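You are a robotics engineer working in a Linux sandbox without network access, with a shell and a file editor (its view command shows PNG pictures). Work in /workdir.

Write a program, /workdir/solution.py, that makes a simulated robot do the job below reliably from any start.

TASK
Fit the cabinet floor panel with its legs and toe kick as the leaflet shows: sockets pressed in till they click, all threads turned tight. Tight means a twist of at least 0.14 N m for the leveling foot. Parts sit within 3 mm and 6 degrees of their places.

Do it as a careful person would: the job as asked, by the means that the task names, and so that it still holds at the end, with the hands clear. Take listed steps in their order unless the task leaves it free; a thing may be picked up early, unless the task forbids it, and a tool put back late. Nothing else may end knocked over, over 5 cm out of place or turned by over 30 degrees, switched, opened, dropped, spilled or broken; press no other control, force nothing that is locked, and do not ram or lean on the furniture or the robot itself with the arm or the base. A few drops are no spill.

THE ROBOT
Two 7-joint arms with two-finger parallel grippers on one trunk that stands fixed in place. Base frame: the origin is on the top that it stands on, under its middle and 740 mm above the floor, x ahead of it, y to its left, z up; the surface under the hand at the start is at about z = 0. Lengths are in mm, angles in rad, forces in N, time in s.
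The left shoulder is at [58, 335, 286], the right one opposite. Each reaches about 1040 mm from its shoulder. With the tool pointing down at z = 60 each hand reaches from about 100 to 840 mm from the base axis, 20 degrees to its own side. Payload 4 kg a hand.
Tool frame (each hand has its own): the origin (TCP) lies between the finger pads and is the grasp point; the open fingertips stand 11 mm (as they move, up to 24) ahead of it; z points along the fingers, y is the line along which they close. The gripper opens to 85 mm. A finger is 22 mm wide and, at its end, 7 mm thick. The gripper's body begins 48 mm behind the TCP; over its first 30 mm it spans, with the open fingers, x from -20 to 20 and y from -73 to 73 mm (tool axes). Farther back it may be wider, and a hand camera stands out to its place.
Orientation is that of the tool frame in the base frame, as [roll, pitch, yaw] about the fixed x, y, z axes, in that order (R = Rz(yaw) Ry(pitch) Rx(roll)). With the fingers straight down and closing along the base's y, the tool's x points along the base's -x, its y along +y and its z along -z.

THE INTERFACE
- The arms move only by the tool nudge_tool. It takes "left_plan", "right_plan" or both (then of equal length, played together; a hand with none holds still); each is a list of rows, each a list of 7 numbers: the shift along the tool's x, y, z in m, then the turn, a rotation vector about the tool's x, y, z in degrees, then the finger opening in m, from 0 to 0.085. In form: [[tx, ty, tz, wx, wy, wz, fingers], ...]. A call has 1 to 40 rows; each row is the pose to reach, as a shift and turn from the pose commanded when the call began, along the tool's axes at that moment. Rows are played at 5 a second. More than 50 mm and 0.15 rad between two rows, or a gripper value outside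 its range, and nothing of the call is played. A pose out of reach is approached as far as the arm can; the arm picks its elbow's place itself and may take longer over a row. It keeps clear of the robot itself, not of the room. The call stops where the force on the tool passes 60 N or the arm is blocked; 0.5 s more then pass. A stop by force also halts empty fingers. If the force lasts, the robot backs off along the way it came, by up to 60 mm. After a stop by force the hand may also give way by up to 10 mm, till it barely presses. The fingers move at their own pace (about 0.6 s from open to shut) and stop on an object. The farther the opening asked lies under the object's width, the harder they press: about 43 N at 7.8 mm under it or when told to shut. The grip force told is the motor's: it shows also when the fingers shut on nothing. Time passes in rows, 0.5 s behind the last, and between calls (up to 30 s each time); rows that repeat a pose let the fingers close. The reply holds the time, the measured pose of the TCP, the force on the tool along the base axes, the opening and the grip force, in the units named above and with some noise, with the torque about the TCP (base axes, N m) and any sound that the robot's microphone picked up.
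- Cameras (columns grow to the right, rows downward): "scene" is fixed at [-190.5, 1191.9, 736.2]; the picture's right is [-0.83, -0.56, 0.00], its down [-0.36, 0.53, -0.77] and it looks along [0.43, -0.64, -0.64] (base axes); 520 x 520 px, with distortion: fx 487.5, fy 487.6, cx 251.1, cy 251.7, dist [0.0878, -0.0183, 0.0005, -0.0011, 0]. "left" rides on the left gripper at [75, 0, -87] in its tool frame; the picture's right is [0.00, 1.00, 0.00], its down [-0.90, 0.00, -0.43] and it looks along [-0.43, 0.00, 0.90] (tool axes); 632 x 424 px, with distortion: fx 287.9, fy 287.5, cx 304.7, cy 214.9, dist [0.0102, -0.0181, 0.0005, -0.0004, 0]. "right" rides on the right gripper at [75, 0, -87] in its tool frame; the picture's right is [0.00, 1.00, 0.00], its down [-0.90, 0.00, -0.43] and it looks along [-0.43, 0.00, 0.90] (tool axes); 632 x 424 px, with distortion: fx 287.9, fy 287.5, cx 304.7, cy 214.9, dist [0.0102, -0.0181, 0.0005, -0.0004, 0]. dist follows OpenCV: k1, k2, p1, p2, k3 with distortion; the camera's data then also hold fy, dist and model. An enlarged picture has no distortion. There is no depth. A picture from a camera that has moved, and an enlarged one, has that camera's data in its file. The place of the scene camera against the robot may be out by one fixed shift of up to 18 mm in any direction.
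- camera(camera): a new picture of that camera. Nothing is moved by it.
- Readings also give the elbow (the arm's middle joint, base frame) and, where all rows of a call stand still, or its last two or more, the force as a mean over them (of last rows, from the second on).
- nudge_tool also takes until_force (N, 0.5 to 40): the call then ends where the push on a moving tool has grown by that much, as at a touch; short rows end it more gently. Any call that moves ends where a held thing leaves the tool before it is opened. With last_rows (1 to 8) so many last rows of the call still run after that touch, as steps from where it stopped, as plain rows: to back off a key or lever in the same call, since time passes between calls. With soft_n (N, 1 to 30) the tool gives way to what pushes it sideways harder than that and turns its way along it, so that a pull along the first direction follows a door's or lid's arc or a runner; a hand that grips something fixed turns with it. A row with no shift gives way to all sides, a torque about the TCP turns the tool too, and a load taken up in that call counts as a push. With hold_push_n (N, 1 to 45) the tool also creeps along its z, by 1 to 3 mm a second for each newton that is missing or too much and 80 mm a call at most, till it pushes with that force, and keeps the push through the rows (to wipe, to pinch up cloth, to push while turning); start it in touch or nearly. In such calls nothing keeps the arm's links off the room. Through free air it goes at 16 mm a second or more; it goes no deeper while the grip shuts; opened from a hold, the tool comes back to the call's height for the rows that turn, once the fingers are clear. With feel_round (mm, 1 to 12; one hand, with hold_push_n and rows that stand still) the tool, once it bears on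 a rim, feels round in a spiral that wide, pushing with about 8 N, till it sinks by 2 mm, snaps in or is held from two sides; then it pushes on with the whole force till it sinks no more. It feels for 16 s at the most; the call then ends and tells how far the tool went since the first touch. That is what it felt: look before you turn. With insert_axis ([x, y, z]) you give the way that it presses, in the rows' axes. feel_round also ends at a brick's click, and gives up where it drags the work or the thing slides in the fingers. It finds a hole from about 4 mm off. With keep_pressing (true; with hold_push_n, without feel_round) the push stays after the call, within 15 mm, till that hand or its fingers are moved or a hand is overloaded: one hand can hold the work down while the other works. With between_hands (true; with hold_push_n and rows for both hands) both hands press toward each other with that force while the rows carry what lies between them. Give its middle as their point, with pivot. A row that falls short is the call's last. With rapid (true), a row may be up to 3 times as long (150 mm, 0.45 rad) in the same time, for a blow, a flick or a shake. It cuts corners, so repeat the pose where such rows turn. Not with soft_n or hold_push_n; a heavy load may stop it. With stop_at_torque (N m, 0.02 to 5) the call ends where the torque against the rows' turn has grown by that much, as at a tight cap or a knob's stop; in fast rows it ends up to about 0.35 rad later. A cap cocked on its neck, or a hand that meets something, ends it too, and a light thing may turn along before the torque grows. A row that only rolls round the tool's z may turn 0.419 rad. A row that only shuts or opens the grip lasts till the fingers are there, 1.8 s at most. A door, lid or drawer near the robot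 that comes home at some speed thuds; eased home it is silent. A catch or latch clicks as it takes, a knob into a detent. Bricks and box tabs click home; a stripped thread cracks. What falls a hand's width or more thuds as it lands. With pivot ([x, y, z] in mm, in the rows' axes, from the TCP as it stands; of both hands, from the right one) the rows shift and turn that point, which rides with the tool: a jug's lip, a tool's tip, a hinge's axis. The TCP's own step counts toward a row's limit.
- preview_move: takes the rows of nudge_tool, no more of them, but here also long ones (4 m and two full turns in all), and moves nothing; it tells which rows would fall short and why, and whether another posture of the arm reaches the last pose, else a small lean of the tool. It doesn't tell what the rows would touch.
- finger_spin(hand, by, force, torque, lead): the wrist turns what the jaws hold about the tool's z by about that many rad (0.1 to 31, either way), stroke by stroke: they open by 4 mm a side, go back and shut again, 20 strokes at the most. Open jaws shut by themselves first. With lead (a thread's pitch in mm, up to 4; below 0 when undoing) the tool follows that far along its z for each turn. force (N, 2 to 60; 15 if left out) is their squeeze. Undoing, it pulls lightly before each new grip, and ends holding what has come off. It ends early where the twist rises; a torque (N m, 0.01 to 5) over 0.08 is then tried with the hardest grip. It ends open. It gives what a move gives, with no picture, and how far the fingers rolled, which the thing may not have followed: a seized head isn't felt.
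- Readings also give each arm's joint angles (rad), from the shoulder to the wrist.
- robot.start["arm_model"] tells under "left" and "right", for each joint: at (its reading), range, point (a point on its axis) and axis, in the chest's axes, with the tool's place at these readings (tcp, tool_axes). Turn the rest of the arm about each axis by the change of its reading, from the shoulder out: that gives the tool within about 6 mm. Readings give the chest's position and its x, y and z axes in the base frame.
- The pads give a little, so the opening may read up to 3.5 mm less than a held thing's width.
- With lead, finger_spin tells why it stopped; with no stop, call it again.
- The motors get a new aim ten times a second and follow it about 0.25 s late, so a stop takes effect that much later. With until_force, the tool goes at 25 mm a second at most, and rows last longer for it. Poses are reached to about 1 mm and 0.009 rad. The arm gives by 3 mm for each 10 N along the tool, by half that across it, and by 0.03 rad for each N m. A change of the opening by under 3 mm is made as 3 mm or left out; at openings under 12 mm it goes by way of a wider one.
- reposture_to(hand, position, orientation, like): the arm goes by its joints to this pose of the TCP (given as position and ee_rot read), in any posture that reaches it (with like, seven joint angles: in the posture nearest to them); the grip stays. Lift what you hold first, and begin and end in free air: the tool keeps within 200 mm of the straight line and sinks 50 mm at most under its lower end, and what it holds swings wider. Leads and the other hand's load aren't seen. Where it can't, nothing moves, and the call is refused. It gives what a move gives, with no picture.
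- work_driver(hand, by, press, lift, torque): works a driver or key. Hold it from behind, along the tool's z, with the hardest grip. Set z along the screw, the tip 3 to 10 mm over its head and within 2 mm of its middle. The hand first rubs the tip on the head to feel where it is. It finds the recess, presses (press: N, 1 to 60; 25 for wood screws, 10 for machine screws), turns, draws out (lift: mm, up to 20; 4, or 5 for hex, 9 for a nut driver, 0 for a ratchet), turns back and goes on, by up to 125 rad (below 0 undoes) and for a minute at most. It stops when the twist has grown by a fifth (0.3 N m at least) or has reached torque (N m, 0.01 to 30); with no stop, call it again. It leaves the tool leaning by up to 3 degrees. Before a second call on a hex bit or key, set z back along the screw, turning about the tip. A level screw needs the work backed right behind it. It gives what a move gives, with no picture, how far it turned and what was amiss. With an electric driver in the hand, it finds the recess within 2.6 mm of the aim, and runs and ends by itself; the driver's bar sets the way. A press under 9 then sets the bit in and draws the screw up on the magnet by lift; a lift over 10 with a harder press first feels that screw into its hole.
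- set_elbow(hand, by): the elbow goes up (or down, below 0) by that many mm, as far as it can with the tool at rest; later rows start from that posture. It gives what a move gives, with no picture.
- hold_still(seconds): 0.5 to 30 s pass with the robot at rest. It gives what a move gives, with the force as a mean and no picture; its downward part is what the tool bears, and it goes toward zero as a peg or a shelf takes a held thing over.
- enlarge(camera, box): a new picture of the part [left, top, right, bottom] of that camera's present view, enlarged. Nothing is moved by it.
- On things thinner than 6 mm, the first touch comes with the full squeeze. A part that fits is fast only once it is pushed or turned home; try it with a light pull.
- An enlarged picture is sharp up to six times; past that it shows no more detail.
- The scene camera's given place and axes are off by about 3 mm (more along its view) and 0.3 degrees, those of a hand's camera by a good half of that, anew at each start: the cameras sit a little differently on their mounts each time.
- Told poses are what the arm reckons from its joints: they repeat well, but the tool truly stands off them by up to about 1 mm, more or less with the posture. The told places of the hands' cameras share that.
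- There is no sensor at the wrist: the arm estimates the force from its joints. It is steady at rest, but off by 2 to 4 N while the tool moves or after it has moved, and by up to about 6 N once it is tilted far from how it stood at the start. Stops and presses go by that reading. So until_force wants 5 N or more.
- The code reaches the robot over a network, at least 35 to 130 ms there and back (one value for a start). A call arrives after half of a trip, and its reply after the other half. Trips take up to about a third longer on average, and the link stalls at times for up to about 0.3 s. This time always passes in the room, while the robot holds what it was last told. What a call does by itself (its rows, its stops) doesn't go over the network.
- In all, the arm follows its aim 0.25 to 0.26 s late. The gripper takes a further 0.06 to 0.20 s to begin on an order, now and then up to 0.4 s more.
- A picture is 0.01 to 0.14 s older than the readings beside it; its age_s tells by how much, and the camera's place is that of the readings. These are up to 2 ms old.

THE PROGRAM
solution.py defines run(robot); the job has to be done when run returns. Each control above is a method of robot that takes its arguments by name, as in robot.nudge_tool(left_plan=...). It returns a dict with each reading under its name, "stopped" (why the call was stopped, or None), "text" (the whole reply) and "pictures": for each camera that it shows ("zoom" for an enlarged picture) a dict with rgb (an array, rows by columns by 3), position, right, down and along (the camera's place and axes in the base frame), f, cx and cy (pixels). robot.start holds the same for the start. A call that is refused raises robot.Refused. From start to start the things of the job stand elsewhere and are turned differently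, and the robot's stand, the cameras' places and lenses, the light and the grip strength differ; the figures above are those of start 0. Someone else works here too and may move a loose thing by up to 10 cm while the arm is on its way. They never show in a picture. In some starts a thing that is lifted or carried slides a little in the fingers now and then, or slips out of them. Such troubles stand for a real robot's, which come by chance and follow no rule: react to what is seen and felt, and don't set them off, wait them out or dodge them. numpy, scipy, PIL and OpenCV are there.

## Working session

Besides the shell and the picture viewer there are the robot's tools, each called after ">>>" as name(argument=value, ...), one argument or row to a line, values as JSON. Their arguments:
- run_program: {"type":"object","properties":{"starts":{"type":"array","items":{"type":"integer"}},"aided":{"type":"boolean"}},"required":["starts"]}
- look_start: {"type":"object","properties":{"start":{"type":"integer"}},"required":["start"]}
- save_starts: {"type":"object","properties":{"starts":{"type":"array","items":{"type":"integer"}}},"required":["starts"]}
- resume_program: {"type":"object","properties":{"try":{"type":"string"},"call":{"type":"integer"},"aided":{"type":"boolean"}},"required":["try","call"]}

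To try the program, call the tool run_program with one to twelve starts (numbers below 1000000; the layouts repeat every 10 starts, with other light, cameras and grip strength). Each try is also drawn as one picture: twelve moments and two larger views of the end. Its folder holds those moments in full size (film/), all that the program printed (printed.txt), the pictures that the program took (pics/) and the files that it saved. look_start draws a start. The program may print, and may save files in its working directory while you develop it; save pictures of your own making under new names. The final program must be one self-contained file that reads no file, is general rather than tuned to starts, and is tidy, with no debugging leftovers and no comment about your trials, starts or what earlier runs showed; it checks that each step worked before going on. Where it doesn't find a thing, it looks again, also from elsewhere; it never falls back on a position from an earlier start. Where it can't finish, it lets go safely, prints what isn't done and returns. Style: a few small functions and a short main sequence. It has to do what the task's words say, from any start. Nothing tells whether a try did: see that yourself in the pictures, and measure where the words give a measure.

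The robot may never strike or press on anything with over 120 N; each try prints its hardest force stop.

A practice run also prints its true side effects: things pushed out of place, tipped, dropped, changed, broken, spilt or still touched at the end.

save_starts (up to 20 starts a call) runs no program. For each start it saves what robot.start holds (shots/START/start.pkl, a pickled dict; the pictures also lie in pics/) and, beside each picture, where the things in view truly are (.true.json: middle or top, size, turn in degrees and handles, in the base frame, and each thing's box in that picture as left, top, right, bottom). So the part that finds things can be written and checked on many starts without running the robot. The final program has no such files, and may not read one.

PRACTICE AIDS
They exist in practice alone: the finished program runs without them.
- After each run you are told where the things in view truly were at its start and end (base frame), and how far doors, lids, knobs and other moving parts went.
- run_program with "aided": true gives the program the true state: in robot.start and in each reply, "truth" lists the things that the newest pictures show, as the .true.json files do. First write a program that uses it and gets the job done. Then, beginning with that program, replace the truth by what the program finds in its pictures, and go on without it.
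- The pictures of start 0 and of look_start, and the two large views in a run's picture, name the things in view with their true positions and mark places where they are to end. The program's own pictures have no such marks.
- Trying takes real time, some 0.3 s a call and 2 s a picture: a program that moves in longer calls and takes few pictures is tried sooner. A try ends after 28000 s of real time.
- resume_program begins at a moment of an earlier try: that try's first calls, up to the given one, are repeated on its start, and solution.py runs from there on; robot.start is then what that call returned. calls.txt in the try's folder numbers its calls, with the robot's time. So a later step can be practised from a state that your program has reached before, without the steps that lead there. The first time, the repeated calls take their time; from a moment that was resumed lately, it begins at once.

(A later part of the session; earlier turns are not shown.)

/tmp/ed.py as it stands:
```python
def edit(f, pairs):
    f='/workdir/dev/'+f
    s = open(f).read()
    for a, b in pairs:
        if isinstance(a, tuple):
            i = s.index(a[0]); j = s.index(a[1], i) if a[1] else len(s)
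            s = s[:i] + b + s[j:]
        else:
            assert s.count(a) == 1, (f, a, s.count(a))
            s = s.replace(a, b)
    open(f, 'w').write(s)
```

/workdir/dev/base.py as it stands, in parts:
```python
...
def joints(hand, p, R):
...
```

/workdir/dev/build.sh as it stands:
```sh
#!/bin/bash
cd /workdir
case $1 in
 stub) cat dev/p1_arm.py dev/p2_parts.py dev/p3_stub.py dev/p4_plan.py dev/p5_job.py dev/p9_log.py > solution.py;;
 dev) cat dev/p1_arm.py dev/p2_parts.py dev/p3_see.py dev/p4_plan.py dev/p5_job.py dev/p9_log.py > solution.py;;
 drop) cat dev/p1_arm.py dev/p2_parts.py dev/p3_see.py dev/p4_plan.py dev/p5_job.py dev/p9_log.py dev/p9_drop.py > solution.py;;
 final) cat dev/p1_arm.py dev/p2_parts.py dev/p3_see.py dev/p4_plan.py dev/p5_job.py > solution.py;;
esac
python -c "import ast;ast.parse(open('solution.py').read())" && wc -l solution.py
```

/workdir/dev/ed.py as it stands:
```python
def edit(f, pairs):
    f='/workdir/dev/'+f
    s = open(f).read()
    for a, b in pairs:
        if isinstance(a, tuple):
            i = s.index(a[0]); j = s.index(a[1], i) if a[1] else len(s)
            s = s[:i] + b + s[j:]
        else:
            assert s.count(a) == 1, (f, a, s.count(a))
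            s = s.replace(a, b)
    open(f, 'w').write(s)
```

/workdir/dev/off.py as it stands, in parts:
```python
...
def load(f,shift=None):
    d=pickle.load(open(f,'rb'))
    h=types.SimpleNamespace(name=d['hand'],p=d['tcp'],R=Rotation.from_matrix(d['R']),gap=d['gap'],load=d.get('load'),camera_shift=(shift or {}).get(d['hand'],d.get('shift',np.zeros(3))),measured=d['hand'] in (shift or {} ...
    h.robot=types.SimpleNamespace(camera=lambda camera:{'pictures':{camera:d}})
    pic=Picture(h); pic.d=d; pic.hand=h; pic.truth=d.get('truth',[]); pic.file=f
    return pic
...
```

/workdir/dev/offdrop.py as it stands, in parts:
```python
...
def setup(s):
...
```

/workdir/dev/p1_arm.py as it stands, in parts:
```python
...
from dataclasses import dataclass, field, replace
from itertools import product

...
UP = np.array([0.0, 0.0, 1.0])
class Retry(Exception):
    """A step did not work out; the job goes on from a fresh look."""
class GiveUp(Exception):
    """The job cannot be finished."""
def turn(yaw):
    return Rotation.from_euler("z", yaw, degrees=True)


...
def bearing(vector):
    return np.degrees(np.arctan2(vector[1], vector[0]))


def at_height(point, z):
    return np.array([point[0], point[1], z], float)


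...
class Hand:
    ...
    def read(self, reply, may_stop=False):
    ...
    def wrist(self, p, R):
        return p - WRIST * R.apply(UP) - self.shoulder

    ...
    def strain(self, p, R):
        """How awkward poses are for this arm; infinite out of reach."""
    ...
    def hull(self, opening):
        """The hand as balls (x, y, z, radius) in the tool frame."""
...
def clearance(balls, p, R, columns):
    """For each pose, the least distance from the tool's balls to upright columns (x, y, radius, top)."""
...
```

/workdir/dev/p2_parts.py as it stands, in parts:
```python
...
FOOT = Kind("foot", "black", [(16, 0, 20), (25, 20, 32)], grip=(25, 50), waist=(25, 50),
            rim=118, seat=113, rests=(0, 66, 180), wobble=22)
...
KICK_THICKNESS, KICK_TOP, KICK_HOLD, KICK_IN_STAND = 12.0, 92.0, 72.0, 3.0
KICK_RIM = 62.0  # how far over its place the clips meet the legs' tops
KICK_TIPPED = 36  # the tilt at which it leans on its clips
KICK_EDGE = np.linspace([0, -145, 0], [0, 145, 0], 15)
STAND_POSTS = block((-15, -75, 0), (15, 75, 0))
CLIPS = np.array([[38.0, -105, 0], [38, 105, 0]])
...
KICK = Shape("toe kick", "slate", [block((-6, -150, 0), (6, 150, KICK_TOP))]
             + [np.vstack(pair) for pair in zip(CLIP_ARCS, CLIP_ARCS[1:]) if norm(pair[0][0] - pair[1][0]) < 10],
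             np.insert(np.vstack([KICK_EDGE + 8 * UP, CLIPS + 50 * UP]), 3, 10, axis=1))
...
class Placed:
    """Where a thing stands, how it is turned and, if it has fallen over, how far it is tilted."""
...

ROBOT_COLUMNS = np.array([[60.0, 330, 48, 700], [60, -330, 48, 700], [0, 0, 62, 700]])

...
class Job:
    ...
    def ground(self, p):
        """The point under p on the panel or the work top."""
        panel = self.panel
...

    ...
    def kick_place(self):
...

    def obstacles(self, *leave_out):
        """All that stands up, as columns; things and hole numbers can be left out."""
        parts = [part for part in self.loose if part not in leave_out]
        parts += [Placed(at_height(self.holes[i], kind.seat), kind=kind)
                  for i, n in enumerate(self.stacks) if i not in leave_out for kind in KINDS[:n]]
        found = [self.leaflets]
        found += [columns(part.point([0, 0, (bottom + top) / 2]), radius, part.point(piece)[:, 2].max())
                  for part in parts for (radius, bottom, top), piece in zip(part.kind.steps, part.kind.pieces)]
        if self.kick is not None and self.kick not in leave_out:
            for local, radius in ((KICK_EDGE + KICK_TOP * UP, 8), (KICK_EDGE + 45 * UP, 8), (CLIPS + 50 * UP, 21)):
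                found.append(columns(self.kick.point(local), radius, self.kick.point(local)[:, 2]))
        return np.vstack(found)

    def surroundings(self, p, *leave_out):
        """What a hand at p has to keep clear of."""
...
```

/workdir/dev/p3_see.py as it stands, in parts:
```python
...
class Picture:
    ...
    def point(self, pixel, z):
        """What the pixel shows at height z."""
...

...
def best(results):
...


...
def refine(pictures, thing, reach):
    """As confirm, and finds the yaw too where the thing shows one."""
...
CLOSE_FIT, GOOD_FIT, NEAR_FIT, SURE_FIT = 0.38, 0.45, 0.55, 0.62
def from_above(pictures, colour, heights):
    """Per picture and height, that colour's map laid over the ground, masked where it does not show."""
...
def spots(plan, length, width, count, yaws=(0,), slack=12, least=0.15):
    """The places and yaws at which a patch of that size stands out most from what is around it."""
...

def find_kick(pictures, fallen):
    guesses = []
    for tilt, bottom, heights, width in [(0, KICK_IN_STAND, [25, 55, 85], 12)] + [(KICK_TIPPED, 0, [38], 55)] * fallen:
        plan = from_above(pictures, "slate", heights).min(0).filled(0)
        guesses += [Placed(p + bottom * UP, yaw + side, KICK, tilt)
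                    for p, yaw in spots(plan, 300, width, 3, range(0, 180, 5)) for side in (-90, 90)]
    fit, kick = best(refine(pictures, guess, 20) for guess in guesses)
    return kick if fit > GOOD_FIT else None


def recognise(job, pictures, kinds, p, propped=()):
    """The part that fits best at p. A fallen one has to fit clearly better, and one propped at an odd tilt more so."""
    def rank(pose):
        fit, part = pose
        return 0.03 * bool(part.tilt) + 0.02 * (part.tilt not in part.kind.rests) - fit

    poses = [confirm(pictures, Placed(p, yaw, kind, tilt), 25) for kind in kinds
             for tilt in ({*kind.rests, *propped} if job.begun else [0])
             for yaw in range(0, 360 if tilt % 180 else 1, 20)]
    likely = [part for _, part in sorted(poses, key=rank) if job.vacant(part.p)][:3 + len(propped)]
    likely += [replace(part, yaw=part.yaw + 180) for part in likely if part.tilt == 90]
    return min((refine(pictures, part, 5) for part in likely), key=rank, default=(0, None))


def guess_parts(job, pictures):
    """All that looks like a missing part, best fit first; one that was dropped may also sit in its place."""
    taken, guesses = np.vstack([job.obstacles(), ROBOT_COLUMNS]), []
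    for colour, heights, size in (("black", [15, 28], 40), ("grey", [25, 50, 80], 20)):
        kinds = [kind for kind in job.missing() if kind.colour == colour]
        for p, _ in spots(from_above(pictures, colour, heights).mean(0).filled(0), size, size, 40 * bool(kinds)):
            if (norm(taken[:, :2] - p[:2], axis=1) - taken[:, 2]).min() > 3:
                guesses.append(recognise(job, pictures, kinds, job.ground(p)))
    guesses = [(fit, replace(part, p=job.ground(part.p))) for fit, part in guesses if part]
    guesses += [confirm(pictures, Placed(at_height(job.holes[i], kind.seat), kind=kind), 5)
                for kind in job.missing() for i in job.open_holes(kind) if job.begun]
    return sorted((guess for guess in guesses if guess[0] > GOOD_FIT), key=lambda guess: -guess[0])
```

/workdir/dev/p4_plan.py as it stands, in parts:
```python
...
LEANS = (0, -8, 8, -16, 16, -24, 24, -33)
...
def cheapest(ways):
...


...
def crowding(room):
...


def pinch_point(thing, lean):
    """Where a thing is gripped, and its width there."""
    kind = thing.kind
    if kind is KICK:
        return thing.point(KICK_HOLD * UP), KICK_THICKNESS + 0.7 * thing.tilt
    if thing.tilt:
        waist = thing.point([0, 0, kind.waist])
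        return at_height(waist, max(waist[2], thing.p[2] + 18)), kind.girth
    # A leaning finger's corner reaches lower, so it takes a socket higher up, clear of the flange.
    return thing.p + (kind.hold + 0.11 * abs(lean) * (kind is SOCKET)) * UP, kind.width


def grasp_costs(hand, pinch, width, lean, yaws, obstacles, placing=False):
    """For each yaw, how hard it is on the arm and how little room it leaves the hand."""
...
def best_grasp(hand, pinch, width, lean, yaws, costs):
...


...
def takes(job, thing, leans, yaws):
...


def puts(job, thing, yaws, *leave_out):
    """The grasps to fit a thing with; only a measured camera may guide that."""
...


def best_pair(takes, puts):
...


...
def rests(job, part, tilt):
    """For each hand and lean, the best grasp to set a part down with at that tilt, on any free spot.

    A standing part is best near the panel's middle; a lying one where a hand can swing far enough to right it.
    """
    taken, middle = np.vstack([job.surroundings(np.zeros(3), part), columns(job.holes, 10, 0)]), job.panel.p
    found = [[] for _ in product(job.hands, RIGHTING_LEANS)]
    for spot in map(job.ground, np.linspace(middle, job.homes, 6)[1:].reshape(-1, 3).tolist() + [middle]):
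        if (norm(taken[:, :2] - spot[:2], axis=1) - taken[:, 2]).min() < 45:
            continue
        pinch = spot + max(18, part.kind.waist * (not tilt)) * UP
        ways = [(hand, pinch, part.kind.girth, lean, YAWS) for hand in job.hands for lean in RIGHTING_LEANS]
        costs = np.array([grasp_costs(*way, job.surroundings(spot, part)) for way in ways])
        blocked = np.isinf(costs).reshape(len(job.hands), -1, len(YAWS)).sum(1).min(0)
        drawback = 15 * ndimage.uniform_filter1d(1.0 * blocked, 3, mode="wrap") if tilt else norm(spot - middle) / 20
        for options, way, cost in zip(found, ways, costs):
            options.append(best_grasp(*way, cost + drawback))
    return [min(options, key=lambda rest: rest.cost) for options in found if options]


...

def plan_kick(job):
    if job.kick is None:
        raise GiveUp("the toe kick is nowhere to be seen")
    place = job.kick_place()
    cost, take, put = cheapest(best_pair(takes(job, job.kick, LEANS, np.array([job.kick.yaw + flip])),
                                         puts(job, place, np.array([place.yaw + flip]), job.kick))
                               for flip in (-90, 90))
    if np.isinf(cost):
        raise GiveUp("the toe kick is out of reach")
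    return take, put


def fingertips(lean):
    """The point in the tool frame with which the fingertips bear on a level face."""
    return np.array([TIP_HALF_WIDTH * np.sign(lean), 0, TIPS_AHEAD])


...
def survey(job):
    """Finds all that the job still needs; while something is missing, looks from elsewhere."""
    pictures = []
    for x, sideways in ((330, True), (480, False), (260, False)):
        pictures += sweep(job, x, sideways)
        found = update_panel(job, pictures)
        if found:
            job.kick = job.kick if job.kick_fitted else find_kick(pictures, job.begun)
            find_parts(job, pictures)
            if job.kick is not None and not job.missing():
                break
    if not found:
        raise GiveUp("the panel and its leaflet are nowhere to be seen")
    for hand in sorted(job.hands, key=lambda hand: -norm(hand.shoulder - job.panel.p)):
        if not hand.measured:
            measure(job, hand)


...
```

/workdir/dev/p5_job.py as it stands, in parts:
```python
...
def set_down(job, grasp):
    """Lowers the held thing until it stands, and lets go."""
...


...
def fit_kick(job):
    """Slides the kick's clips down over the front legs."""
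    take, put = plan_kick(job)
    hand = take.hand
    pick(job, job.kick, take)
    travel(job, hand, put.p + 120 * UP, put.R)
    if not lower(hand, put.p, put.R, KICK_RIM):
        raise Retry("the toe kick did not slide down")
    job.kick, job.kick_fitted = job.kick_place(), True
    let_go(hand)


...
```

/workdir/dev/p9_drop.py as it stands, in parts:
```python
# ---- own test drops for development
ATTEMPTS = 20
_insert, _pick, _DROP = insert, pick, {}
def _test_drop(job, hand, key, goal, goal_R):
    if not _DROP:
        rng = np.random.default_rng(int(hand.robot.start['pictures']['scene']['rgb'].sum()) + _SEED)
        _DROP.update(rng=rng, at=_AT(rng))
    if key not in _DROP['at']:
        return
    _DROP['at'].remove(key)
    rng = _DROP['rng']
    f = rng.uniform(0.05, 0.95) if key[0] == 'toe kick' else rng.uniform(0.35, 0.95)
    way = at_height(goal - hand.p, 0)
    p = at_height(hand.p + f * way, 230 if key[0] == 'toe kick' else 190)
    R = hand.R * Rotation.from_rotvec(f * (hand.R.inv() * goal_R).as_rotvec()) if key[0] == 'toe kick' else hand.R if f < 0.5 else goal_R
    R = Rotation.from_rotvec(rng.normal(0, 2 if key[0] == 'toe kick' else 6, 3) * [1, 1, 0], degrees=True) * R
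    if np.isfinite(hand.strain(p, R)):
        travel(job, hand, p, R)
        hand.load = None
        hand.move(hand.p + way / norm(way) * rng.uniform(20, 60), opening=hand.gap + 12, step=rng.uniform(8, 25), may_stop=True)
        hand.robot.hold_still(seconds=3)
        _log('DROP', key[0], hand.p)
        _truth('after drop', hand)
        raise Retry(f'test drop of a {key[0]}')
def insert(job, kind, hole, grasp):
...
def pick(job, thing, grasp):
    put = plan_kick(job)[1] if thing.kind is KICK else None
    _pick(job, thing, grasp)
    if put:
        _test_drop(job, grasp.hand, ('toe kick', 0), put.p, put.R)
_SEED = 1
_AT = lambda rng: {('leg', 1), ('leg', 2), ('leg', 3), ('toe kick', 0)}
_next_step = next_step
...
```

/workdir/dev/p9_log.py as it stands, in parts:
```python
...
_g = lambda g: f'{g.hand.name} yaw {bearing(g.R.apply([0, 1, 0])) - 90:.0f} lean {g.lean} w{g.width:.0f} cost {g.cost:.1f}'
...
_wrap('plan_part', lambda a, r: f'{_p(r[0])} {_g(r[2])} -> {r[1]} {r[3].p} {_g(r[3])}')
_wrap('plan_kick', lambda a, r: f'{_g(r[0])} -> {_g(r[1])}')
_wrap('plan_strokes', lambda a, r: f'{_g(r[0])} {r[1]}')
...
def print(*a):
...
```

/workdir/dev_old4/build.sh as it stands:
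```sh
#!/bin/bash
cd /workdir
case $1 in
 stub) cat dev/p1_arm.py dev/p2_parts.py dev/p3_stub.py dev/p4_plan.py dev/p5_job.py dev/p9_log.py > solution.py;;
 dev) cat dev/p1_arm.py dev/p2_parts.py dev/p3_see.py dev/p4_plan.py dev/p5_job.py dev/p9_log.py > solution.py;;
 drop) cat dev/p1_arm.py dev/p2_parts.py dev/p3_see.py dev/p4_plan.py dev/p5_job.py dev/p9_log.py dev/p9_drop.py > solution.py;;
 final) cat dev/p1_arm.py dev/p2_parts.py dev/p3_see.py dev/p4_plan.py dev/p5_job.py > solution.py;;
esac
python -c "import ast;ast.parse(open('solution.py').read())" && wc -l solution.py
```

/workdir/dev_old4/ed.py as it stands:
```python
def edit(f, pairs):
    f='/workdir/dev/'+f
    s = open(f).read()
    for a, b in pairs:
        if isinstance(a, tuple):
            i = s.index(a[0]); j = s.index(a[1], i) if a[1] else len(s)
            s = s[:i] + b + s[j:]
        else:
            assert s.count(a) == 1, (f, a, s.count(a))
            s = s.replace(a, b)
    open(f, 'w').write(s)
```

```bash
cd /workdir/dev; cat > /tmp/e3.py <<'EOF'
import sys; sys.path.insert(0,'/workdir/dev')
from ed import edit
edit('p2_parts.py',[
('KICK_TIPPED = 36  # the tilt at which it leans on its clips\n','KICK_RESTS = TIPPED, UPSIDE_DOWN, ON_ITS_BACK = 36, 138, -90  # its tilts once it has fallen over\n'),
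('''            for local, radius in ((KICK_EDGE + KICK_TOP * UP, 8), (KICK_EDGE + 45 * UP, 8), (CLIPS + 50 * UP, 21)):
''','''            for local, radius in [(KICK_EDGE + z * UP, 8) for z in (0, 45, KICK_TOP)] + [(CLIPS + 50 * UP, 21)]:
'''),
('ROBOT_COLUMNS = ','''def room_at(points, obstacles):
    """How far points are from the nearest column, seen from above."""
    return (norm(np.reshape(points, (-1, 1, 3))[..., :2] - obstacles[:, :2], axis=-1) - obstacles[:, 2]).min()


ROBOT_COLUMNS = '''),
])
edit('p3_see.py',[
(('def find_kick','def recognise'),'''def find_kick(job, pictures):
    def lines(heights, width):
        plan = from_above(pictures, "slate", heights).min(0).filled(0)
        return [(p, yaw + side) for p, yaw in spots(plan, 300, width, 3, range(0, 180, 5)) for side in (-90, 90)]

    guesses = [Placed(p + KICK_IN_STAND * UP, yaw, KICK) for p, yaw in lines([25, 55, 85], 12)]
    if job.begun:
        guesses += [Placed(job.ground(p), yaw, KICK, tilt) for p, yaw in lines([38], 55) for tilt in KICK_RESTS]
    fit, kick = best(refine(pictures, guess, 20) for guess in guesses)
    return kick if fit > GOOD_FIT else None


'''),
('(norm(taken[:, :2] - p[:2], axis=1) - taken[:, 2]).min() > 3','room_at(p, taken) > 3'),
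])
edit('p4_plan.py',[
('(norm(taken[:, :2] - spot[:2], axis=1) - taken[:, 2]).min() < 45','room_at(spot, taken) < 45'),
('find_kick(pictures, job.begun)','find_kick(job, pictures)'),
('''        return thing.point(KICK_HOLD * UP), KICK_THICKNESS + 0.7 * thing.tilt
''','''        hold = KICK_TOP - KICK_HOLD if thing.tilt == UPSIDE_DOWN else KICK_HOLD
        return thing.point(hold * UP), KICK_THICKNESS + 26 * bool(thing.tilt)
'''),
(('def plan_kick','def fingertips'),'''def kick_grips(kick):
    """Grips on a fallen kick as pinch, width, turn and lean of the hand, and how far to swing it about its length.

    One that is upside down gets laid on its back; from there it is stood up by a clip.
    """
    if kick.tilt == ON_ITS_BACK:
        ways = (0, -40, 90), (0, -30, 90), (180, 50, 90), (180, 60, 90), (0, 0, 0), (180, 0, 0)
        return [(kick.point(clip + 41 * UP), 44, *way) for clip, way in product(CLIPS, ways)]
    pinch, width = pinch_point(kick, 0)
    return [(pinch + turn(kick.yaw).apply([0, along, 0]), width, flip, 0, 30 * (kick.tilt == UPSIDE_DOWN))
            for along, flip in product((0, -50, 50, -100, 100), (-90, 90))]


def kick_regrips(job):
    """All ways to take the kick up and set it down on a free spot, parallel to its stand."""
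    kick, obstacles = job.kick, job.surroundings(np.zeros(3), job.kick)
    places = [Placed((a + b) / 2, job.stand.yaw + side) for a, b in combinations(job.homes, 2) for side in (0, 180)]
    rooms = [room_at(place.point(KICK_EDGE), obstacles) for place in places]
    for (pinch, width, flip, lean, swing), hand in product(kick_grips(kick), job.hands):
        way = hand, pinch, width, lean, np.array([kick.yaw + flip])
        take = best_grasp(*way, grasp_costs(*way, job.surroundings(kick.p, kick)))
        for place, room in zip(places, rooms):
            if room > 55 and np.isfinite(take.cost):
                moved = Rotation.from_euler("ZYZ", [place.yaw, swing, -kick.yaw], degrees=True)
                p, R = at_height(place.p + moved.apply(take.p - kick.p), 60), moved * take.R
                cost = take.cost + hand.strain(p, R) + crowding(clearance(hand.hull(85), p, R, obstacles)[0])
                cost += max(0, 110 - room) + norm(pinch - kick.p) / 2 - 5 * swing
                yield cost, take, replace(take, p=p, R=R)


def plan_kick(job):
    """Whether the kick can be fitted as it lies, and the grasps for that or for setting it down anew."""
    if job.kick is None:
        raise GiveUp("the toe kick is nowhere to be seen")
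    place = job.kick_place()
    cost, take, put = cheapest(best_pair(takes(job, job.kick, LEANS, np.array([job.kick.yaw + flip])),
                                         puts(job, place, np.array([place.yaw + flip]), job.kick))
                               for flip in (-90, 90))
    ready = np.isfinite(cost) and job.kick.tilt in (0, TIPPED)
    if not ready:
        cost, take, put = cheapest([(np.inf, None, None), *kick_regrips(job)])
    if np.isinf(cost):
        raise GiveUp("the toe kick is out of reach")
    return ready, take, put


'''),
])
edit('p1_arm.py',[('from itertools import product','from itertools import combinations, product')])
edit('p5_job.py',[
('''    take, put = plan_kick(job)
    hand = take.hand
    pick(job, job.kick, take)
''','''    ready, take, put = plan_kick(job)
    hand = take.hand
    pick(job, job.kick, take)
    if not ready:
        set_down(job, put)
        raise Retry("the toe kick was set down to be gripped anew")
'''),
])
edit('p9_log.py',[("f'{_g(r[0])} -> {_g(r[1])}')","f'{r[0]} {r[1].p} {_g(r[1])} -> {r[2].p} {_g(r[2])}')")])
edit('p9_drop.py',[("put = plan_kick(job)[1] if","put = plan_kick(job)[2] if")])
EOF
python /tmp/e3.py; cat > offkick2.py <<'EOF'
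import sys; part=int(sys.argv[1]); sys.argv=['x']; __name__='m'
exec(open('/workdir/dev/offdrop.py').read())
CASES=[('027_start37',182),('028_start45',142),('028_start32',118),('028_start33',164),('028_start34',154),('028_start39',152),('028_start37',144),('027_start48',68-2),('028_start30',8),('028_start48',8)]
for d,n in CASES[part::2]:
    job=setup(int(d[-1])); job.loose=[o for o in job.loose if o.kind is FOOT]; job.stacks=[2]*4; job.begun=True
    ps=[load(glob.glob(f'/workdir/runs/{d}/d{k:03d}_*')[0]) for k in range(n-7,n+1)]
    t=[t for p in ps for t in p.truth if t['name']=='toe kick'][0]; t0=time.time()
    job.kick=find_kick(job,ps); k=job.kick
    line=f"{d[:3]}_{d[-2:]} true t{t['tilt']} found {k and (k.p.round(),round(k.yaw),k.tilt)} {time.time()-t0:.0f}s:"
    try:
        for _ in range(4):
            ready,a,b=plan_kick(job); k=job.kick
            if ready: line+=' READY'; break
            moved=b.R*a.R.inv(); hang=k.tilt if k.tilt==-90 else 180*(k.tilt==138)
            Q=moved*turn(k.yaw)*Rotation.from_euler('y',hang,degrees=True); yaw=bearing(Q.apply([0,1,0]))-90
            z=(turn(-yaw)*Q).apply(UP); tilt=np.degrees(np.arctan2(z[0],z[2]))
            job.kick=Placed(at_height(b.p+moved.apply(k.p-a.p),0),yaw,KICK,-90 if tilt<-20 else 0)
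            line+=f' [{_g(a)} off{norm((a.p-k.p)[:2]):.0f} > {job.kick.p[:2].round()} y{yaw:.0f} t{tilt:.0f}]'
    except GiveUp as e: line+=str(e)
    print(line,f'{time.time()-t0:.0f}s',flush=True)
EOF
export OMP_NUM_THREADS=1; (timeout 570 python offkick2.py 0 > /tmp/a.txt 2>&1 & timeout 570 python offkick2.py 1 > /tmp/b.txt 2>&1; wait); cat /tmp/a.txt /tmp/b.txt
```

```text
027_37 true t30 found (array([363., 322.,  19.]), -90, 36) 4s: READY 4s
028_32 true t18 found None 5s:the toe kick is nowhere to be seen 5s
028_34 true t90 found (array([245., -22.,  19.]), 57, -90) 6s: [l 57/0 c2 off105 > [445. 320.] y90 t-90] [l 90/-40 c18 off105 > [394. 320.] y-90 t-0] READY 6s
028_37 true t35 found (array([243., 216.,  19.]), 32, 36) 5s: READY 5s
028_30 true t0 found (array([299., 729.,   3.]), 90, 0.0) 6s: READY 6s
028_45 true t35 found (array([312.,  52.,  19.]), 216, 36) 5s: [l -234/0 c6 off51 > [360. 315.] y-90 t0] READY 5s
028_33 true t90 found (array([264.,   6.,  19.]), 50, -90) 6s: [l 50/0 c1 off105 > [480. 312.] y90 t-90] [l 90/-40 c18 off105 > [370. 324.] y-90 t-0] READY 6s
028_39 true t138 found (array([393., 265.,  -0.]), 78, 138) 5s: [l -192/0 c0 off11 > [376. 314.] y90 t-150] [l 90/-40 c28 off105 > [376. 314.] y-90 t-0] READY 5s
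027_48 true t90 found (array([332., 664.,  -0.]), -89, -90) 6s: [l -89/0 c14 off105 > [480. 760.] y-89 t-90] [l -89/0 c1 off105 > [480. 760.] y-89 t-90] [l -89/0 c1 off105 > [480. 760.] y-89 t-90] [l -89/0 c1 off105 > [480. 760.] y-89 t-90] 7s
028_48 true t0 found (array([334., 611.,   3.]), -90, 0.0) 4s: READY 4s
```

```bash
cd /workdir/dev; cat > /tmp/e4.py <<'EOF'
import sys; sys.path.insert(0,'/workdir/dev')
from ed import edit
edit('p4_plan.py',[
(('def kick_grips','def plan_kick'),'''def kick_takes(job, kick, obstacles):
    """Grasps of a fallen kick, each with how far to swing the kick about its length.

    One that is upside down gets laid on its back; from there it is stood up by a clip.
    """
    if kick.tilt == ON_ITS_BACK:
        pinches, width = kick.point(CLIPS + 41 * UP), 44
        grips = (0, -40, 90), (0, -30, 90), (180, 50, 90), (180, 60, 90), (0, 0, 0), (180, 0, 0)
    else:
        pinch, width = pinch_point(kick, 0)
        pinches = pinch + turn(kick.yaw).apply(KICK_EDGE[3:12:2])
        grips = [(flip, 0, 30 * (kick.tilt == UPSIDE_DOWN)) for flip in (-90, 90)]
    for hand, pinch, (flip, lean, swing) in product(job.hands, pinches, grips):
        way = hand, pinch, width, lean, np.array([kick.yaw + flip])
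        yield best_grasp(*way, grasp_costs(*way, obstacles)), swing


def kick_regrips(job):
    """All ways to take the kick up and set it down on a free spot, with the cost of what would still be to do."""
    kick, obstacles = job.kick, job.surroundings(np.zeros(3), job.kick)
    ways_out = list(kick_takes(job, kick, job.surroundings(kick.p, kick)))
    for (a, b), side in product(combinations(job.homes, 2), (0, 180)):
        place = Placed((a + b) / 2, job.stand.yaw + side, KICK, ON_ITS_BACK)
        room = room_at(place.point(KICK_EDGE + KICK_TOP / 2 * UP), obstacles)
        if room < 55:
            continue
        righting = 300 + min(take.cost for take, swing in kick_takes(job, place, obstacles) if swing)
        for take, swing in ways_out:
            moved = Rotation.from_euler("ZYZ", [place.yaw, swing, -kick.yaw], degrees=True)
            p, R = at_height(place.p + moved.apply(take.p - kick.p), 60), moved * take.R
            cost = take.hand.strain(p, R) + crowding(clearance(take.hand.hull(85), p, R, obstacles)[0])
            cost += take.cost + norm(take.p - kick.p) / 2 + max(0, 110 - room)
            yield cost + (0 if kick.tilt + swing in (0, TIPPED) else righting), take, replace(take, p=p, R=R)


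'''),
])
edit('p9_drop.py',[
("_SEED = 1\n_AT = lambda rng: {('leg', 1), ('leg', 2), ('leg', 3), ('toe kick', 0)}","_SEED = 2\n_AT = lambda rng: {('toe kick', 0)}"),
])
EOF
python /tmp/e4.py; export OMP_NUM_THREADS=1; (timeout 570 python offkick2.py 0 > /tmp/a.txt 2>&1 & timeout 570 python offkick2.py 1 > /tmp/b.txt 2>&1; wait); cat /tmp/a.txt /tmp/b.txt
```

```text
027_37 true t30 found (array([363., 322.,  19.]), -90, 36) 4s: READY 4s
028_32 true t18 found None 6s:the toe kick is nowhere to be seen 6s
028_34 true t90 found (array([245., -22.,  19.]), 57, -90) 6s: [l 57/0 c2 off105 > [445. 320.] y90 t-90] [l 90/-40 c18 off105 > [394. 320.] y-90 t-0] READY 7s
028_37 true t35 found (array([243., 216.,  19.]), 32, 36) 5s: READY 5s
028_30 true t0 found (array([299., 729.,   3.]), 90, 0.0) 6s: READY 6s
028_45 true t35 found (array([312.,  52.,  19.]), 216, 36) 5s: [l -234/0 c3 off42 > [360. 315.] y-90 t0] READY 5s
028_33 true t90 found (array([264.,   6.,  19.]), 50, -90) 6s: [l 50/0 c1 off105 > [480. 312.] y90 t-90] [l 90/-40 c18 off105 > [370. 324.] y-90 t-0] READY 7s
028_39 true t138 found (array([393., 265.,  -0.]), 78, 138) 5s: [l -192/0 c0 off11 > [376. 314.] y90 t-150] [l 90/-40 c28 off105 > [376. 314.] y-90 t-0] READY 5s
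027_48 true t90 found (array([332., 664.,  -0.]), -89, -90) 7s: [l -269/0 c18 off105 > [480. 760.] y-270 t-90] [l -90/0 c1 off105 > [480. 760.] y-270 t-90] [l -90/0 c1 off105 > [480. 760.] y-270 t-90] [l -90/0 c1 off105 > [480. 760.] y-270 t-90] 8s
028_48 true t0 found (array([334., 611.,   3.]), -90, 0.0) 5s: READY 5s
```

```bash
cd /workdir/dev; cat > /tmp/t.py <<'EOF'
import sys; sys.argv=['x']; __name__='m'
exec(open('/workdir/dev/offdrop.py').read())
job=setup(8); job.loose=[o for o in job.loose if o.kind is FOOT]; job.stacks=[2]*4; job.begun=True
job.kick=kick=Placed(np.array([480,760,0.]),90,KICK,-90); ob=job.surroundings(np.zeros(3),kick)
for t,s in kick_takes(job,kick,ob):
    if s and np.isfinite(t.cost): print(_g(t),t.p)
r=sorted(kick_regrips(job),key=lambda w:w[0])
for c,a,b in r[:3]: print(c,_g(a),b.p)
for s in range(10):
    job=setup(s); job.loose=[o for o in job.loose if o.kind is FOOT]; job.stacks=[2]*4; ob=job.surroundings(np.zeros(3),job.kick)
    rs=[(round(room_at(Placed((a+b)/2,job.stand.yaw).point(KICK_EDGE),ob)),((a+b)/2)[:2].round()) for a,b in combinations(job.homes,2)]
    print(s,sorted([r for r in rs if r[0]>55],key=lambda r:-r[0])[:5])
EOF
python /tmp/t.py | sed 's/array//g'
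```

```text
l 90/-30 c18 [375.   759.    54.39]
379.77710610421303 l -90/0 c2 [374.46 763.58  60.  ]
384.36348521851664 l -90/0 c2 [214.96 742.08  60.  ]
389.86193701243565 l -90/0 c2 [425.04 733.92  60.  ]
0 [(156, ([278., 912.])), (101, ([436., 854.])), (98, ([184., 854.])), (93, ([386., 847.])), (91, ([134., 847.]))]
1 [(102, ([426., 404.])), (90, ([512., 392.])), (87, ([313., 439.])), (83, ([370., 384.])), (75, ([226., 451.]))]
2 [(91, ([431., 293.])), (76, ([328., 317.])), (66, ([450., 338.])), (62, ([400., 340.]))]
3 [(96, ([480., 312.])), (95, ([426., 298.])), (85, ([334., 298.])), (85, ([370., 324.]))]
4 [(89, ([394., 320.])), (89, ([445., 320.]))]
5 [(89, ([360., 315.])), (81, ([438., 323.]))]
6 [(86, ([338., 498.])), (74, ([450., 506.]))]
7 [(145, ([209., 547.])), (101, ([177., 503.])), (93, ([284., 536.])), (78, ([341., 480.])), (71, ([448., 513.]))]
8 [(124, ([480., 760.])), (104, ([320., 738.])), (97, ([275., 730.])), (84, ([388., 718.])), (77, ([344., 711.]))]
9 [(87, ([376., 314.])), (85, ([510., 286.]))]
```

```bash
cd /workdir/dev; python - <<'EOF'
from ed import edit
edit('p4_plan.py',[
("product(combinations(job.homes, 2), (0, 180)):","product(combinations(job.homes, 2), range(0, 360, 20)):"),
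])
EOF
cat > offkick3.py <<'EOF'
import sys; part=int(sys.argv[1]); sys.argv=['x']; __name__='m'
exec(open('/workdir/dev/offdrop.py').read())
for s in range(part,10,2):
  rng=np.random.default_rng(s)
  for tilt0 in (138,-90):
    job=setup(s); job.loose=[o for o in job.loose if o.kind is FOOT]; job.stacks=[2]*4; job.begun=True
    job.kick=Placed(at_height(job.stand.p+rng.normal(0,10,3)+[0,70,0],0),job.stand.yaw+rng.normal(0,8)+180*rng.integers(2),KICK,tilt0); line=f'{s} t{tilt0}:'; t0=time.time()
    try:
        for _ in range(5):
            ready,a,b=plan_kick(job); k=job.kick
            if ready: line+=' READY'; break
            moved=b.R*a.R.inv(); hang=k.tilt if k.tilt==-90 else 180*(k.tilt==138)
            Q=moved*turn(k.yaw)*Rotation.from_euler('y',hang,degrees=True); yaw=bearing(Q.apply([0,1,0]))-90
            z=(turn(-yaw)*Q).apply(UP); tilt=np.degrees(np.arctan2(z[0],z[2]))
            job.kick=Placed(at_height(b.p+moved.apply(k.p-a.p),0)-turn(yaw).apply([85*(tilt<-100),0,0]),yaw,KICK,-90 if tilt<-20 else 0)
            line+=f' [{_g(a)} > {job.kick.p[:2].round()} y{yaw:.0f} t{tilt:.0f}]'
    except GiveUp as e: line+=str(e)
    print(line,f'{time.time()-t0:.0f}s',flush=True)
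EOF
export OMP_NUM_THREADS=1; (timeout 570 python offkick3.py 0 > /tmp/a.txt 2>&1 & timeout 570 python offkick3.py 1 > /tmp/b.txt 2>&1; wait); cat /tmp/a.txt /tmp/b.txt | cut -c1-210
```

```text
0 t138: [l -180/0 c2 > [189. 781.] y-230 t-150] [l -230/-30 c15 > [278. 912.] y-170 t-0] READY 2s
0 t-90: [l -96/0 c0 > [134. 847.] y-51 t-90] [l -51/-30 c17 > [278. 912.] y-170 t-0] READY 2s
2 t138: [l -199/0 c0 > [372. 260.] y70 t-150] [l 70/-40 c39 > [400. 340.] y-90 t-0] READY 2s
2 t-90: [l -87/-40 c19 > [400. 340.] y-89 t-0] READY 1s
4 t138: [l -175/0 c0 > [364. 240.] y70 t-150] [l 70/-40 c18 > [394. 320.] y-90 t-0] READY 2s
4 t-90: [l -103/-40 c32 > [394. 320.] y-90 t-0] READY 1s
6 t138: [l -181/0 c0 > [362. 445.] y70 t-150] [l -110/0 c0 > [391. 525.] y-110 t-90] [l -110/-40 c19 > [338. 497.] y90 t0] READY 2s
6 t-90: [l -268/50 c31 > [391. 525.] y70 t0] READY 1s
8 t138: [l -182/0 c1 > [321. 653.] y-270 t-150] [l -270/-30 c32 > [184. 689.] y-230 t0] READY 2s
8 t-90: [l -262/-30 c16 > [184. 690.] y-230 t0] READY 1s
1 t138: [l -190/0 c0 > [426. 318.] y90 t-150] [l -90/0 c3 > [426. 404.] y-90 t-90] [l -90/-40 c17 > [370. 384.] y90 t-0] READY 3s
1 t-90: [r -87/50 c65 > [313. 439.] y-50 t0] READY 1s
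3 t138: [l -185/0 c0 > [426. 212.] y90 t-150] [l -90/0 c21 > [480. 312.] y-90 t-90] [l 90/0 c2 > [480. 312.] y-90 t-90] [l 90/0 c2 > [480. 312.] y-90 t-90] [l 90/0 c2 > [480. 312.] y-90 t-90] 5s
3 t-90: [l 83/-40 c20 > [370. 323.] y-90 t-0] READY 1s
5 t138: [l -177/0 c0 > [467. 403.] y-110 t-150] [l -110/-40 c17 > [359. 315.] y70 t-0] READY 1s
5 t-90: [r -264/-30 c18 > [255. 330.] y-30 t-0] READY 1s
7 t138: [l -187/0 c0 > [238. 467.] y-250 t-150] [l -250/-40 c22 > [284. 536.] y-230 t-0] READY 2s
7 t-90: [r -94/50 c53 > [284. 536.] y-50 t0] READY 1s
9 t138: [l -175/0 c0 > [230. 395.] y-50 t-150] [l -50/-40 c19 > [376. 314.] y-90 t-0] READY 2s
9 t-90: [l -93/-40 c19 > [376. 314.] y-90 t0] READY 1s
```

```bash
cd /workdir/dev; cat > /tmp/t.py <<'EOF'
import sys; sys.argv=['x']; __name__='m'
exec(open('/workdir/dev/offdrop.py').read())
job=setup(3); job.loose=[o for o in job.loose if o.kind is FOOT]; job.stacks=[2]*4; job.begun=True
job.kick=kick=Placed(np.array([480,312,0.]),-90,KICK,-90); ob=job.surroundings(np.zeros(3),kick)
for t,s in kick_takes(job,kick,ob):
    if s and np.isfinite(t.cost):
        print(_g(t),t.p)
        for pl in (Placed(np.array([x,y,0.]),yaw) for x,y in ((480,312),(370,324)) for yaw in (-90,90)):
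            moved=Rotation.from_euler("ZYZ",[pl.yaw,s,-kick.yaw],degrees=True); p,R=at_height(pl.p+moved.apply(t.p-kick.p),60),moved*t.R
            print('  ',pl.p,pl.yaw,t.hand.strain(p,R),t.hand.joints(p,R),norm(t.hand.wrist(p,R)).round(),clearance(t.hand.hull(85),p,R,ob))
EOF
python /tmp/t.py | sed 's/array//g'
```

```text
l -90/-40 c18 [375.   314.71  53.19]
   [480. 312.   0.] -90 inf [ 0.77  0.89  0.    1.88  0.64  1.15 -2.85] 442.0 [34.71]
   [480. 312.   0.] 90 9.078941487697763 [-0.48  1.08  0.    1.29 -0.77  1.36  2.45] 592.0 [-42.59]
   [370. 324.   0.] -90 inf [ 0.97  0.83  0.    2.15  0.54  1.   -3.04] 361.0 [25.14]
   [370. 324.   0.] 90 8.805904727314681 [-0.6   0.95  0.    1.66 -0.73  1.23  2.68] 504.0 [-0.54]
l -90/-30 c14 [375.   313.    54.39]
   [480. 312.   0.] -90 inf [ 0.82  1.01  0.    1.78  0.65  1.32 -2.9 ] 469.0 [13.47]
   [480. 312.   0.] 90 10.469672895950907 [-0.53  1.19  0.    1.19 -0.85  1.51  2.5 ] 611.0 [-44.88]
   [370. 324.   0.] -90 inf [ 1.01  0.96  0.    2.05  0.52  1.16 -3.07] 394.0 [-4.68]
   [370. 324.   0.] 90 inf [-0.65  1.07  0.    1.57 -0.78  1.39  2.74] 527.0 [0.29]
```

```bash
cd /workdir/dev; python - <<'EOF'
from ed import edit
edit('p4_plan.py',[
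("def kick_takes(job, kick, obstacles):","def kick_takes(job, kick):"),
('''        yield best_grasp(*way, grasp_costs(*way, obstacles)), swing
''','''        yield best_grasp(*way, grasp_costs(*way, obstacles)), swing
'''),
('''    for hand, pinch, (flip, lean, swing) in''','''    obstacles = job.surroundings(kick.p, job.kick)
    for hand, pinch, (flip, lean, swing) in'''),
(('def kick_regrips','def fingertips'),'''def kick_regrips(job, kick):
    """All ways to move a fallen kick to a free spot, as cost, both grasps and how it lies unless it then stands."""
    obstacles = job.surroundings(np.zeros(3), job.kick)
    ways_out = [(take, swing) for take, swing in kick_takes(job, kick) if np.isfinite(take.cost)]
    for (a, b), yaw in product(combinations(job.homes, 2), range(0, 360, 20)):
        place = Placed((a + b) / 2, job.stand.yaw + yaw, KICK, ON_ITS_BACK)
        room = room_at(place.point(KICK_EDGE + KICK_TOP / 2 * UP), obstacles)
        for take, swing in ways_out if room > 55 else ():
            moved = Rotation.from_euler("ZYZ", [place.yaw, swing, -kick.yaw], degrees=True)
            p, R = at_height(place.p + moved.apply(take.p - kick.p), 60), moved * take.R
            cost = take.hand.strain(p, R) + crowding(clearance(take.hand.hull(85), p, R, obstacles)[0])
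            cost += take.cost + norm(take.p - kick.p) / 2 + max(0, 110 - room)
            stands = kick.tilt + swing in (0, TIPPED)
            yield cost + 1000 * (not stands), take, replace(take, p=p, R=R), None if stands else place


def plan_righting(job, kick, moves):
    """The grasps for the first of so many moves that leave the kick standing, or None."""
    for cost, take, rest, lying in sorted(kick_regrips(job, kick), key=lambda way: way[0])[:60]:
        if np.isfinite(cost) and (not lying or moves > 1 and plan_righting(job, lying, moves - 1)):
            return take, rest


def plan_kick(job):
    """Whether the kick can be fitted as it lies, and the grasps for that or for setting it down anew."""
    if job.kick is None:
        raise GiveUp("the toe kick is nowhere to be seen")
    place = job.kick_place()
    cost, take, put = cheapest(best_pair(takes(job, job.kick, LEANS, np.array([job.kick.yaw + flip])),
                                         puts(job, place, np.array([place.yaw + flip]), job.kick))
                               for flip in (-90, 90))
    if np.isfinite(cost) and job.kick.tilt in (0, TIPPED):
        return True, take, put
    righting = plan_righting(job, job.kick, moves=2)
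    if not righting:
        raise GiveUp("the toe kick is out of reach")
    return False, *righting


'''),
])
EOF
sed -i 's/85\*(tilt<-100)/50*(tilt<-100)/' offkick3.py
export OMP_NUM_THREADS=1; (timeout 570 python offkick3.py 0 > /tmp/a.txt 2>&1 & timeout 570 python offkick3.py 1 > /tmp/b.txt 2>&1; wait); cat /tmp/a.txt /tmp/b.txt | cut -c1-210
```

```text
0 t138: [l -180/0 c2 > [166. 808.] y-230 t-150] [l -50/60 c40 > [278. 912.] y-70 t-0] READY 1s
0 t-90: [l -96/0 c0 > [134. 847.] y-51 t-90] [l -51/-30 c17 > [278. 912.] y-170 t-0] READY 1s
2 t138: [l -199/0 c0 > [384. 293.] y70 t-150] [r 70/-30 c36 > [298. 364.] y-49 t0] READY 1s
2 t-90: [l -87/-40 c19 > [400. 340.] y-89 t-0] READY 0s
4 t138: [l -175/0 c0 > [376. 273.] y70 t-150] [l 70/-40 c21 > [394. 320.] y-90 t-0] READY 1s
4 t-90: [l -103/-40 c32 > [394. 320.] y-90 t-0] READY 0s
6 t138: [l -181/0 c0 > [374. 478.] y70 t-150] [l -110/0 c0 > [391. 525.] y70 t-90] [l 70/-30 c19 > [337. 498.] y90 t-0] READY 1s
6 t-90: [l -268/50 c31 > [391. 525.] y70 t0] READY 0s
8 t138: [l -182/0 c1 > [320. 688.] y-270 t-150] [l -270/-30 c17 > [184. 690.] y-230 t0] READY 1s
8 t-90: [l -262/-30 c16 > [184. 690.] y-230 t0] READY 0s
1 t138: [l -190/0 c0 > [426. 354.] y90 t-150] [r 90/-30 c57 > [148. 240.] y-210 t0] READY 2s
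1 t-90: [r -87/50 c65 > [313. 439.] y-50 t0] READY 0s
3 t138: [l -185/0 c0 > [426. 248.] y90 t-150] [l 90/0 c2 > [480. 312.] y90 t-90] [l 90/-40 c18 > [370. 324.] y-90 t-0] READY 2s
3 t-90: [l 83/-40 c20 > [370. 323.] y-90 t-0] READY 0s
5 t138: [l -177/0 c0 > [455. 370.] y-110 t-150] [l -110/-40 c17 > [360. 315.] y70 t-0] READY 1s
5 t-90: [r -264/-30 c18 > [255. 330.] y-30 t-0] READY 0s
7 t138: [l -187/0 c0 > [226. 500.] y-250 t-150] [l -250/-40 c20 > [284. 536.] y-230 t-0] READY 1s
7 t-90: [r -94/50 c53 > [284. 536.] y-50 t0] READY 0s
9 t138: [l -175/0 c0 > [253. 368.] y-50 t-150] [l -50/-40 c20 > [376. 314.] y-90 t-0] READY 1s
9 t-90: [l -93/-40 c19 > [376. 314.] y-90 t0] READY 0s
```

```bash
cd /workdir/dev; python - <<'EOF'
from ed import edit
edit('p9_drop.py',[
("    if np.isfinite(hand.strain(p, R)):","    if key[0] == 'toe kick':\n        R = R * Rotation.from_euler('x', rng.uniform(-25, 25), degrees=True)\n    if np.isfinite(hand.strain(p, R)):"),
("f = rng.uniform(0.05, 0.95) if key[0]","f = rng.uniform(0.02, 0.7) if key[0]"),
("ATTEMPTS = 20","ATTEMPTS = 10"),
])
EOF
./build.sh drop
```

```text
1308 solution.py
```

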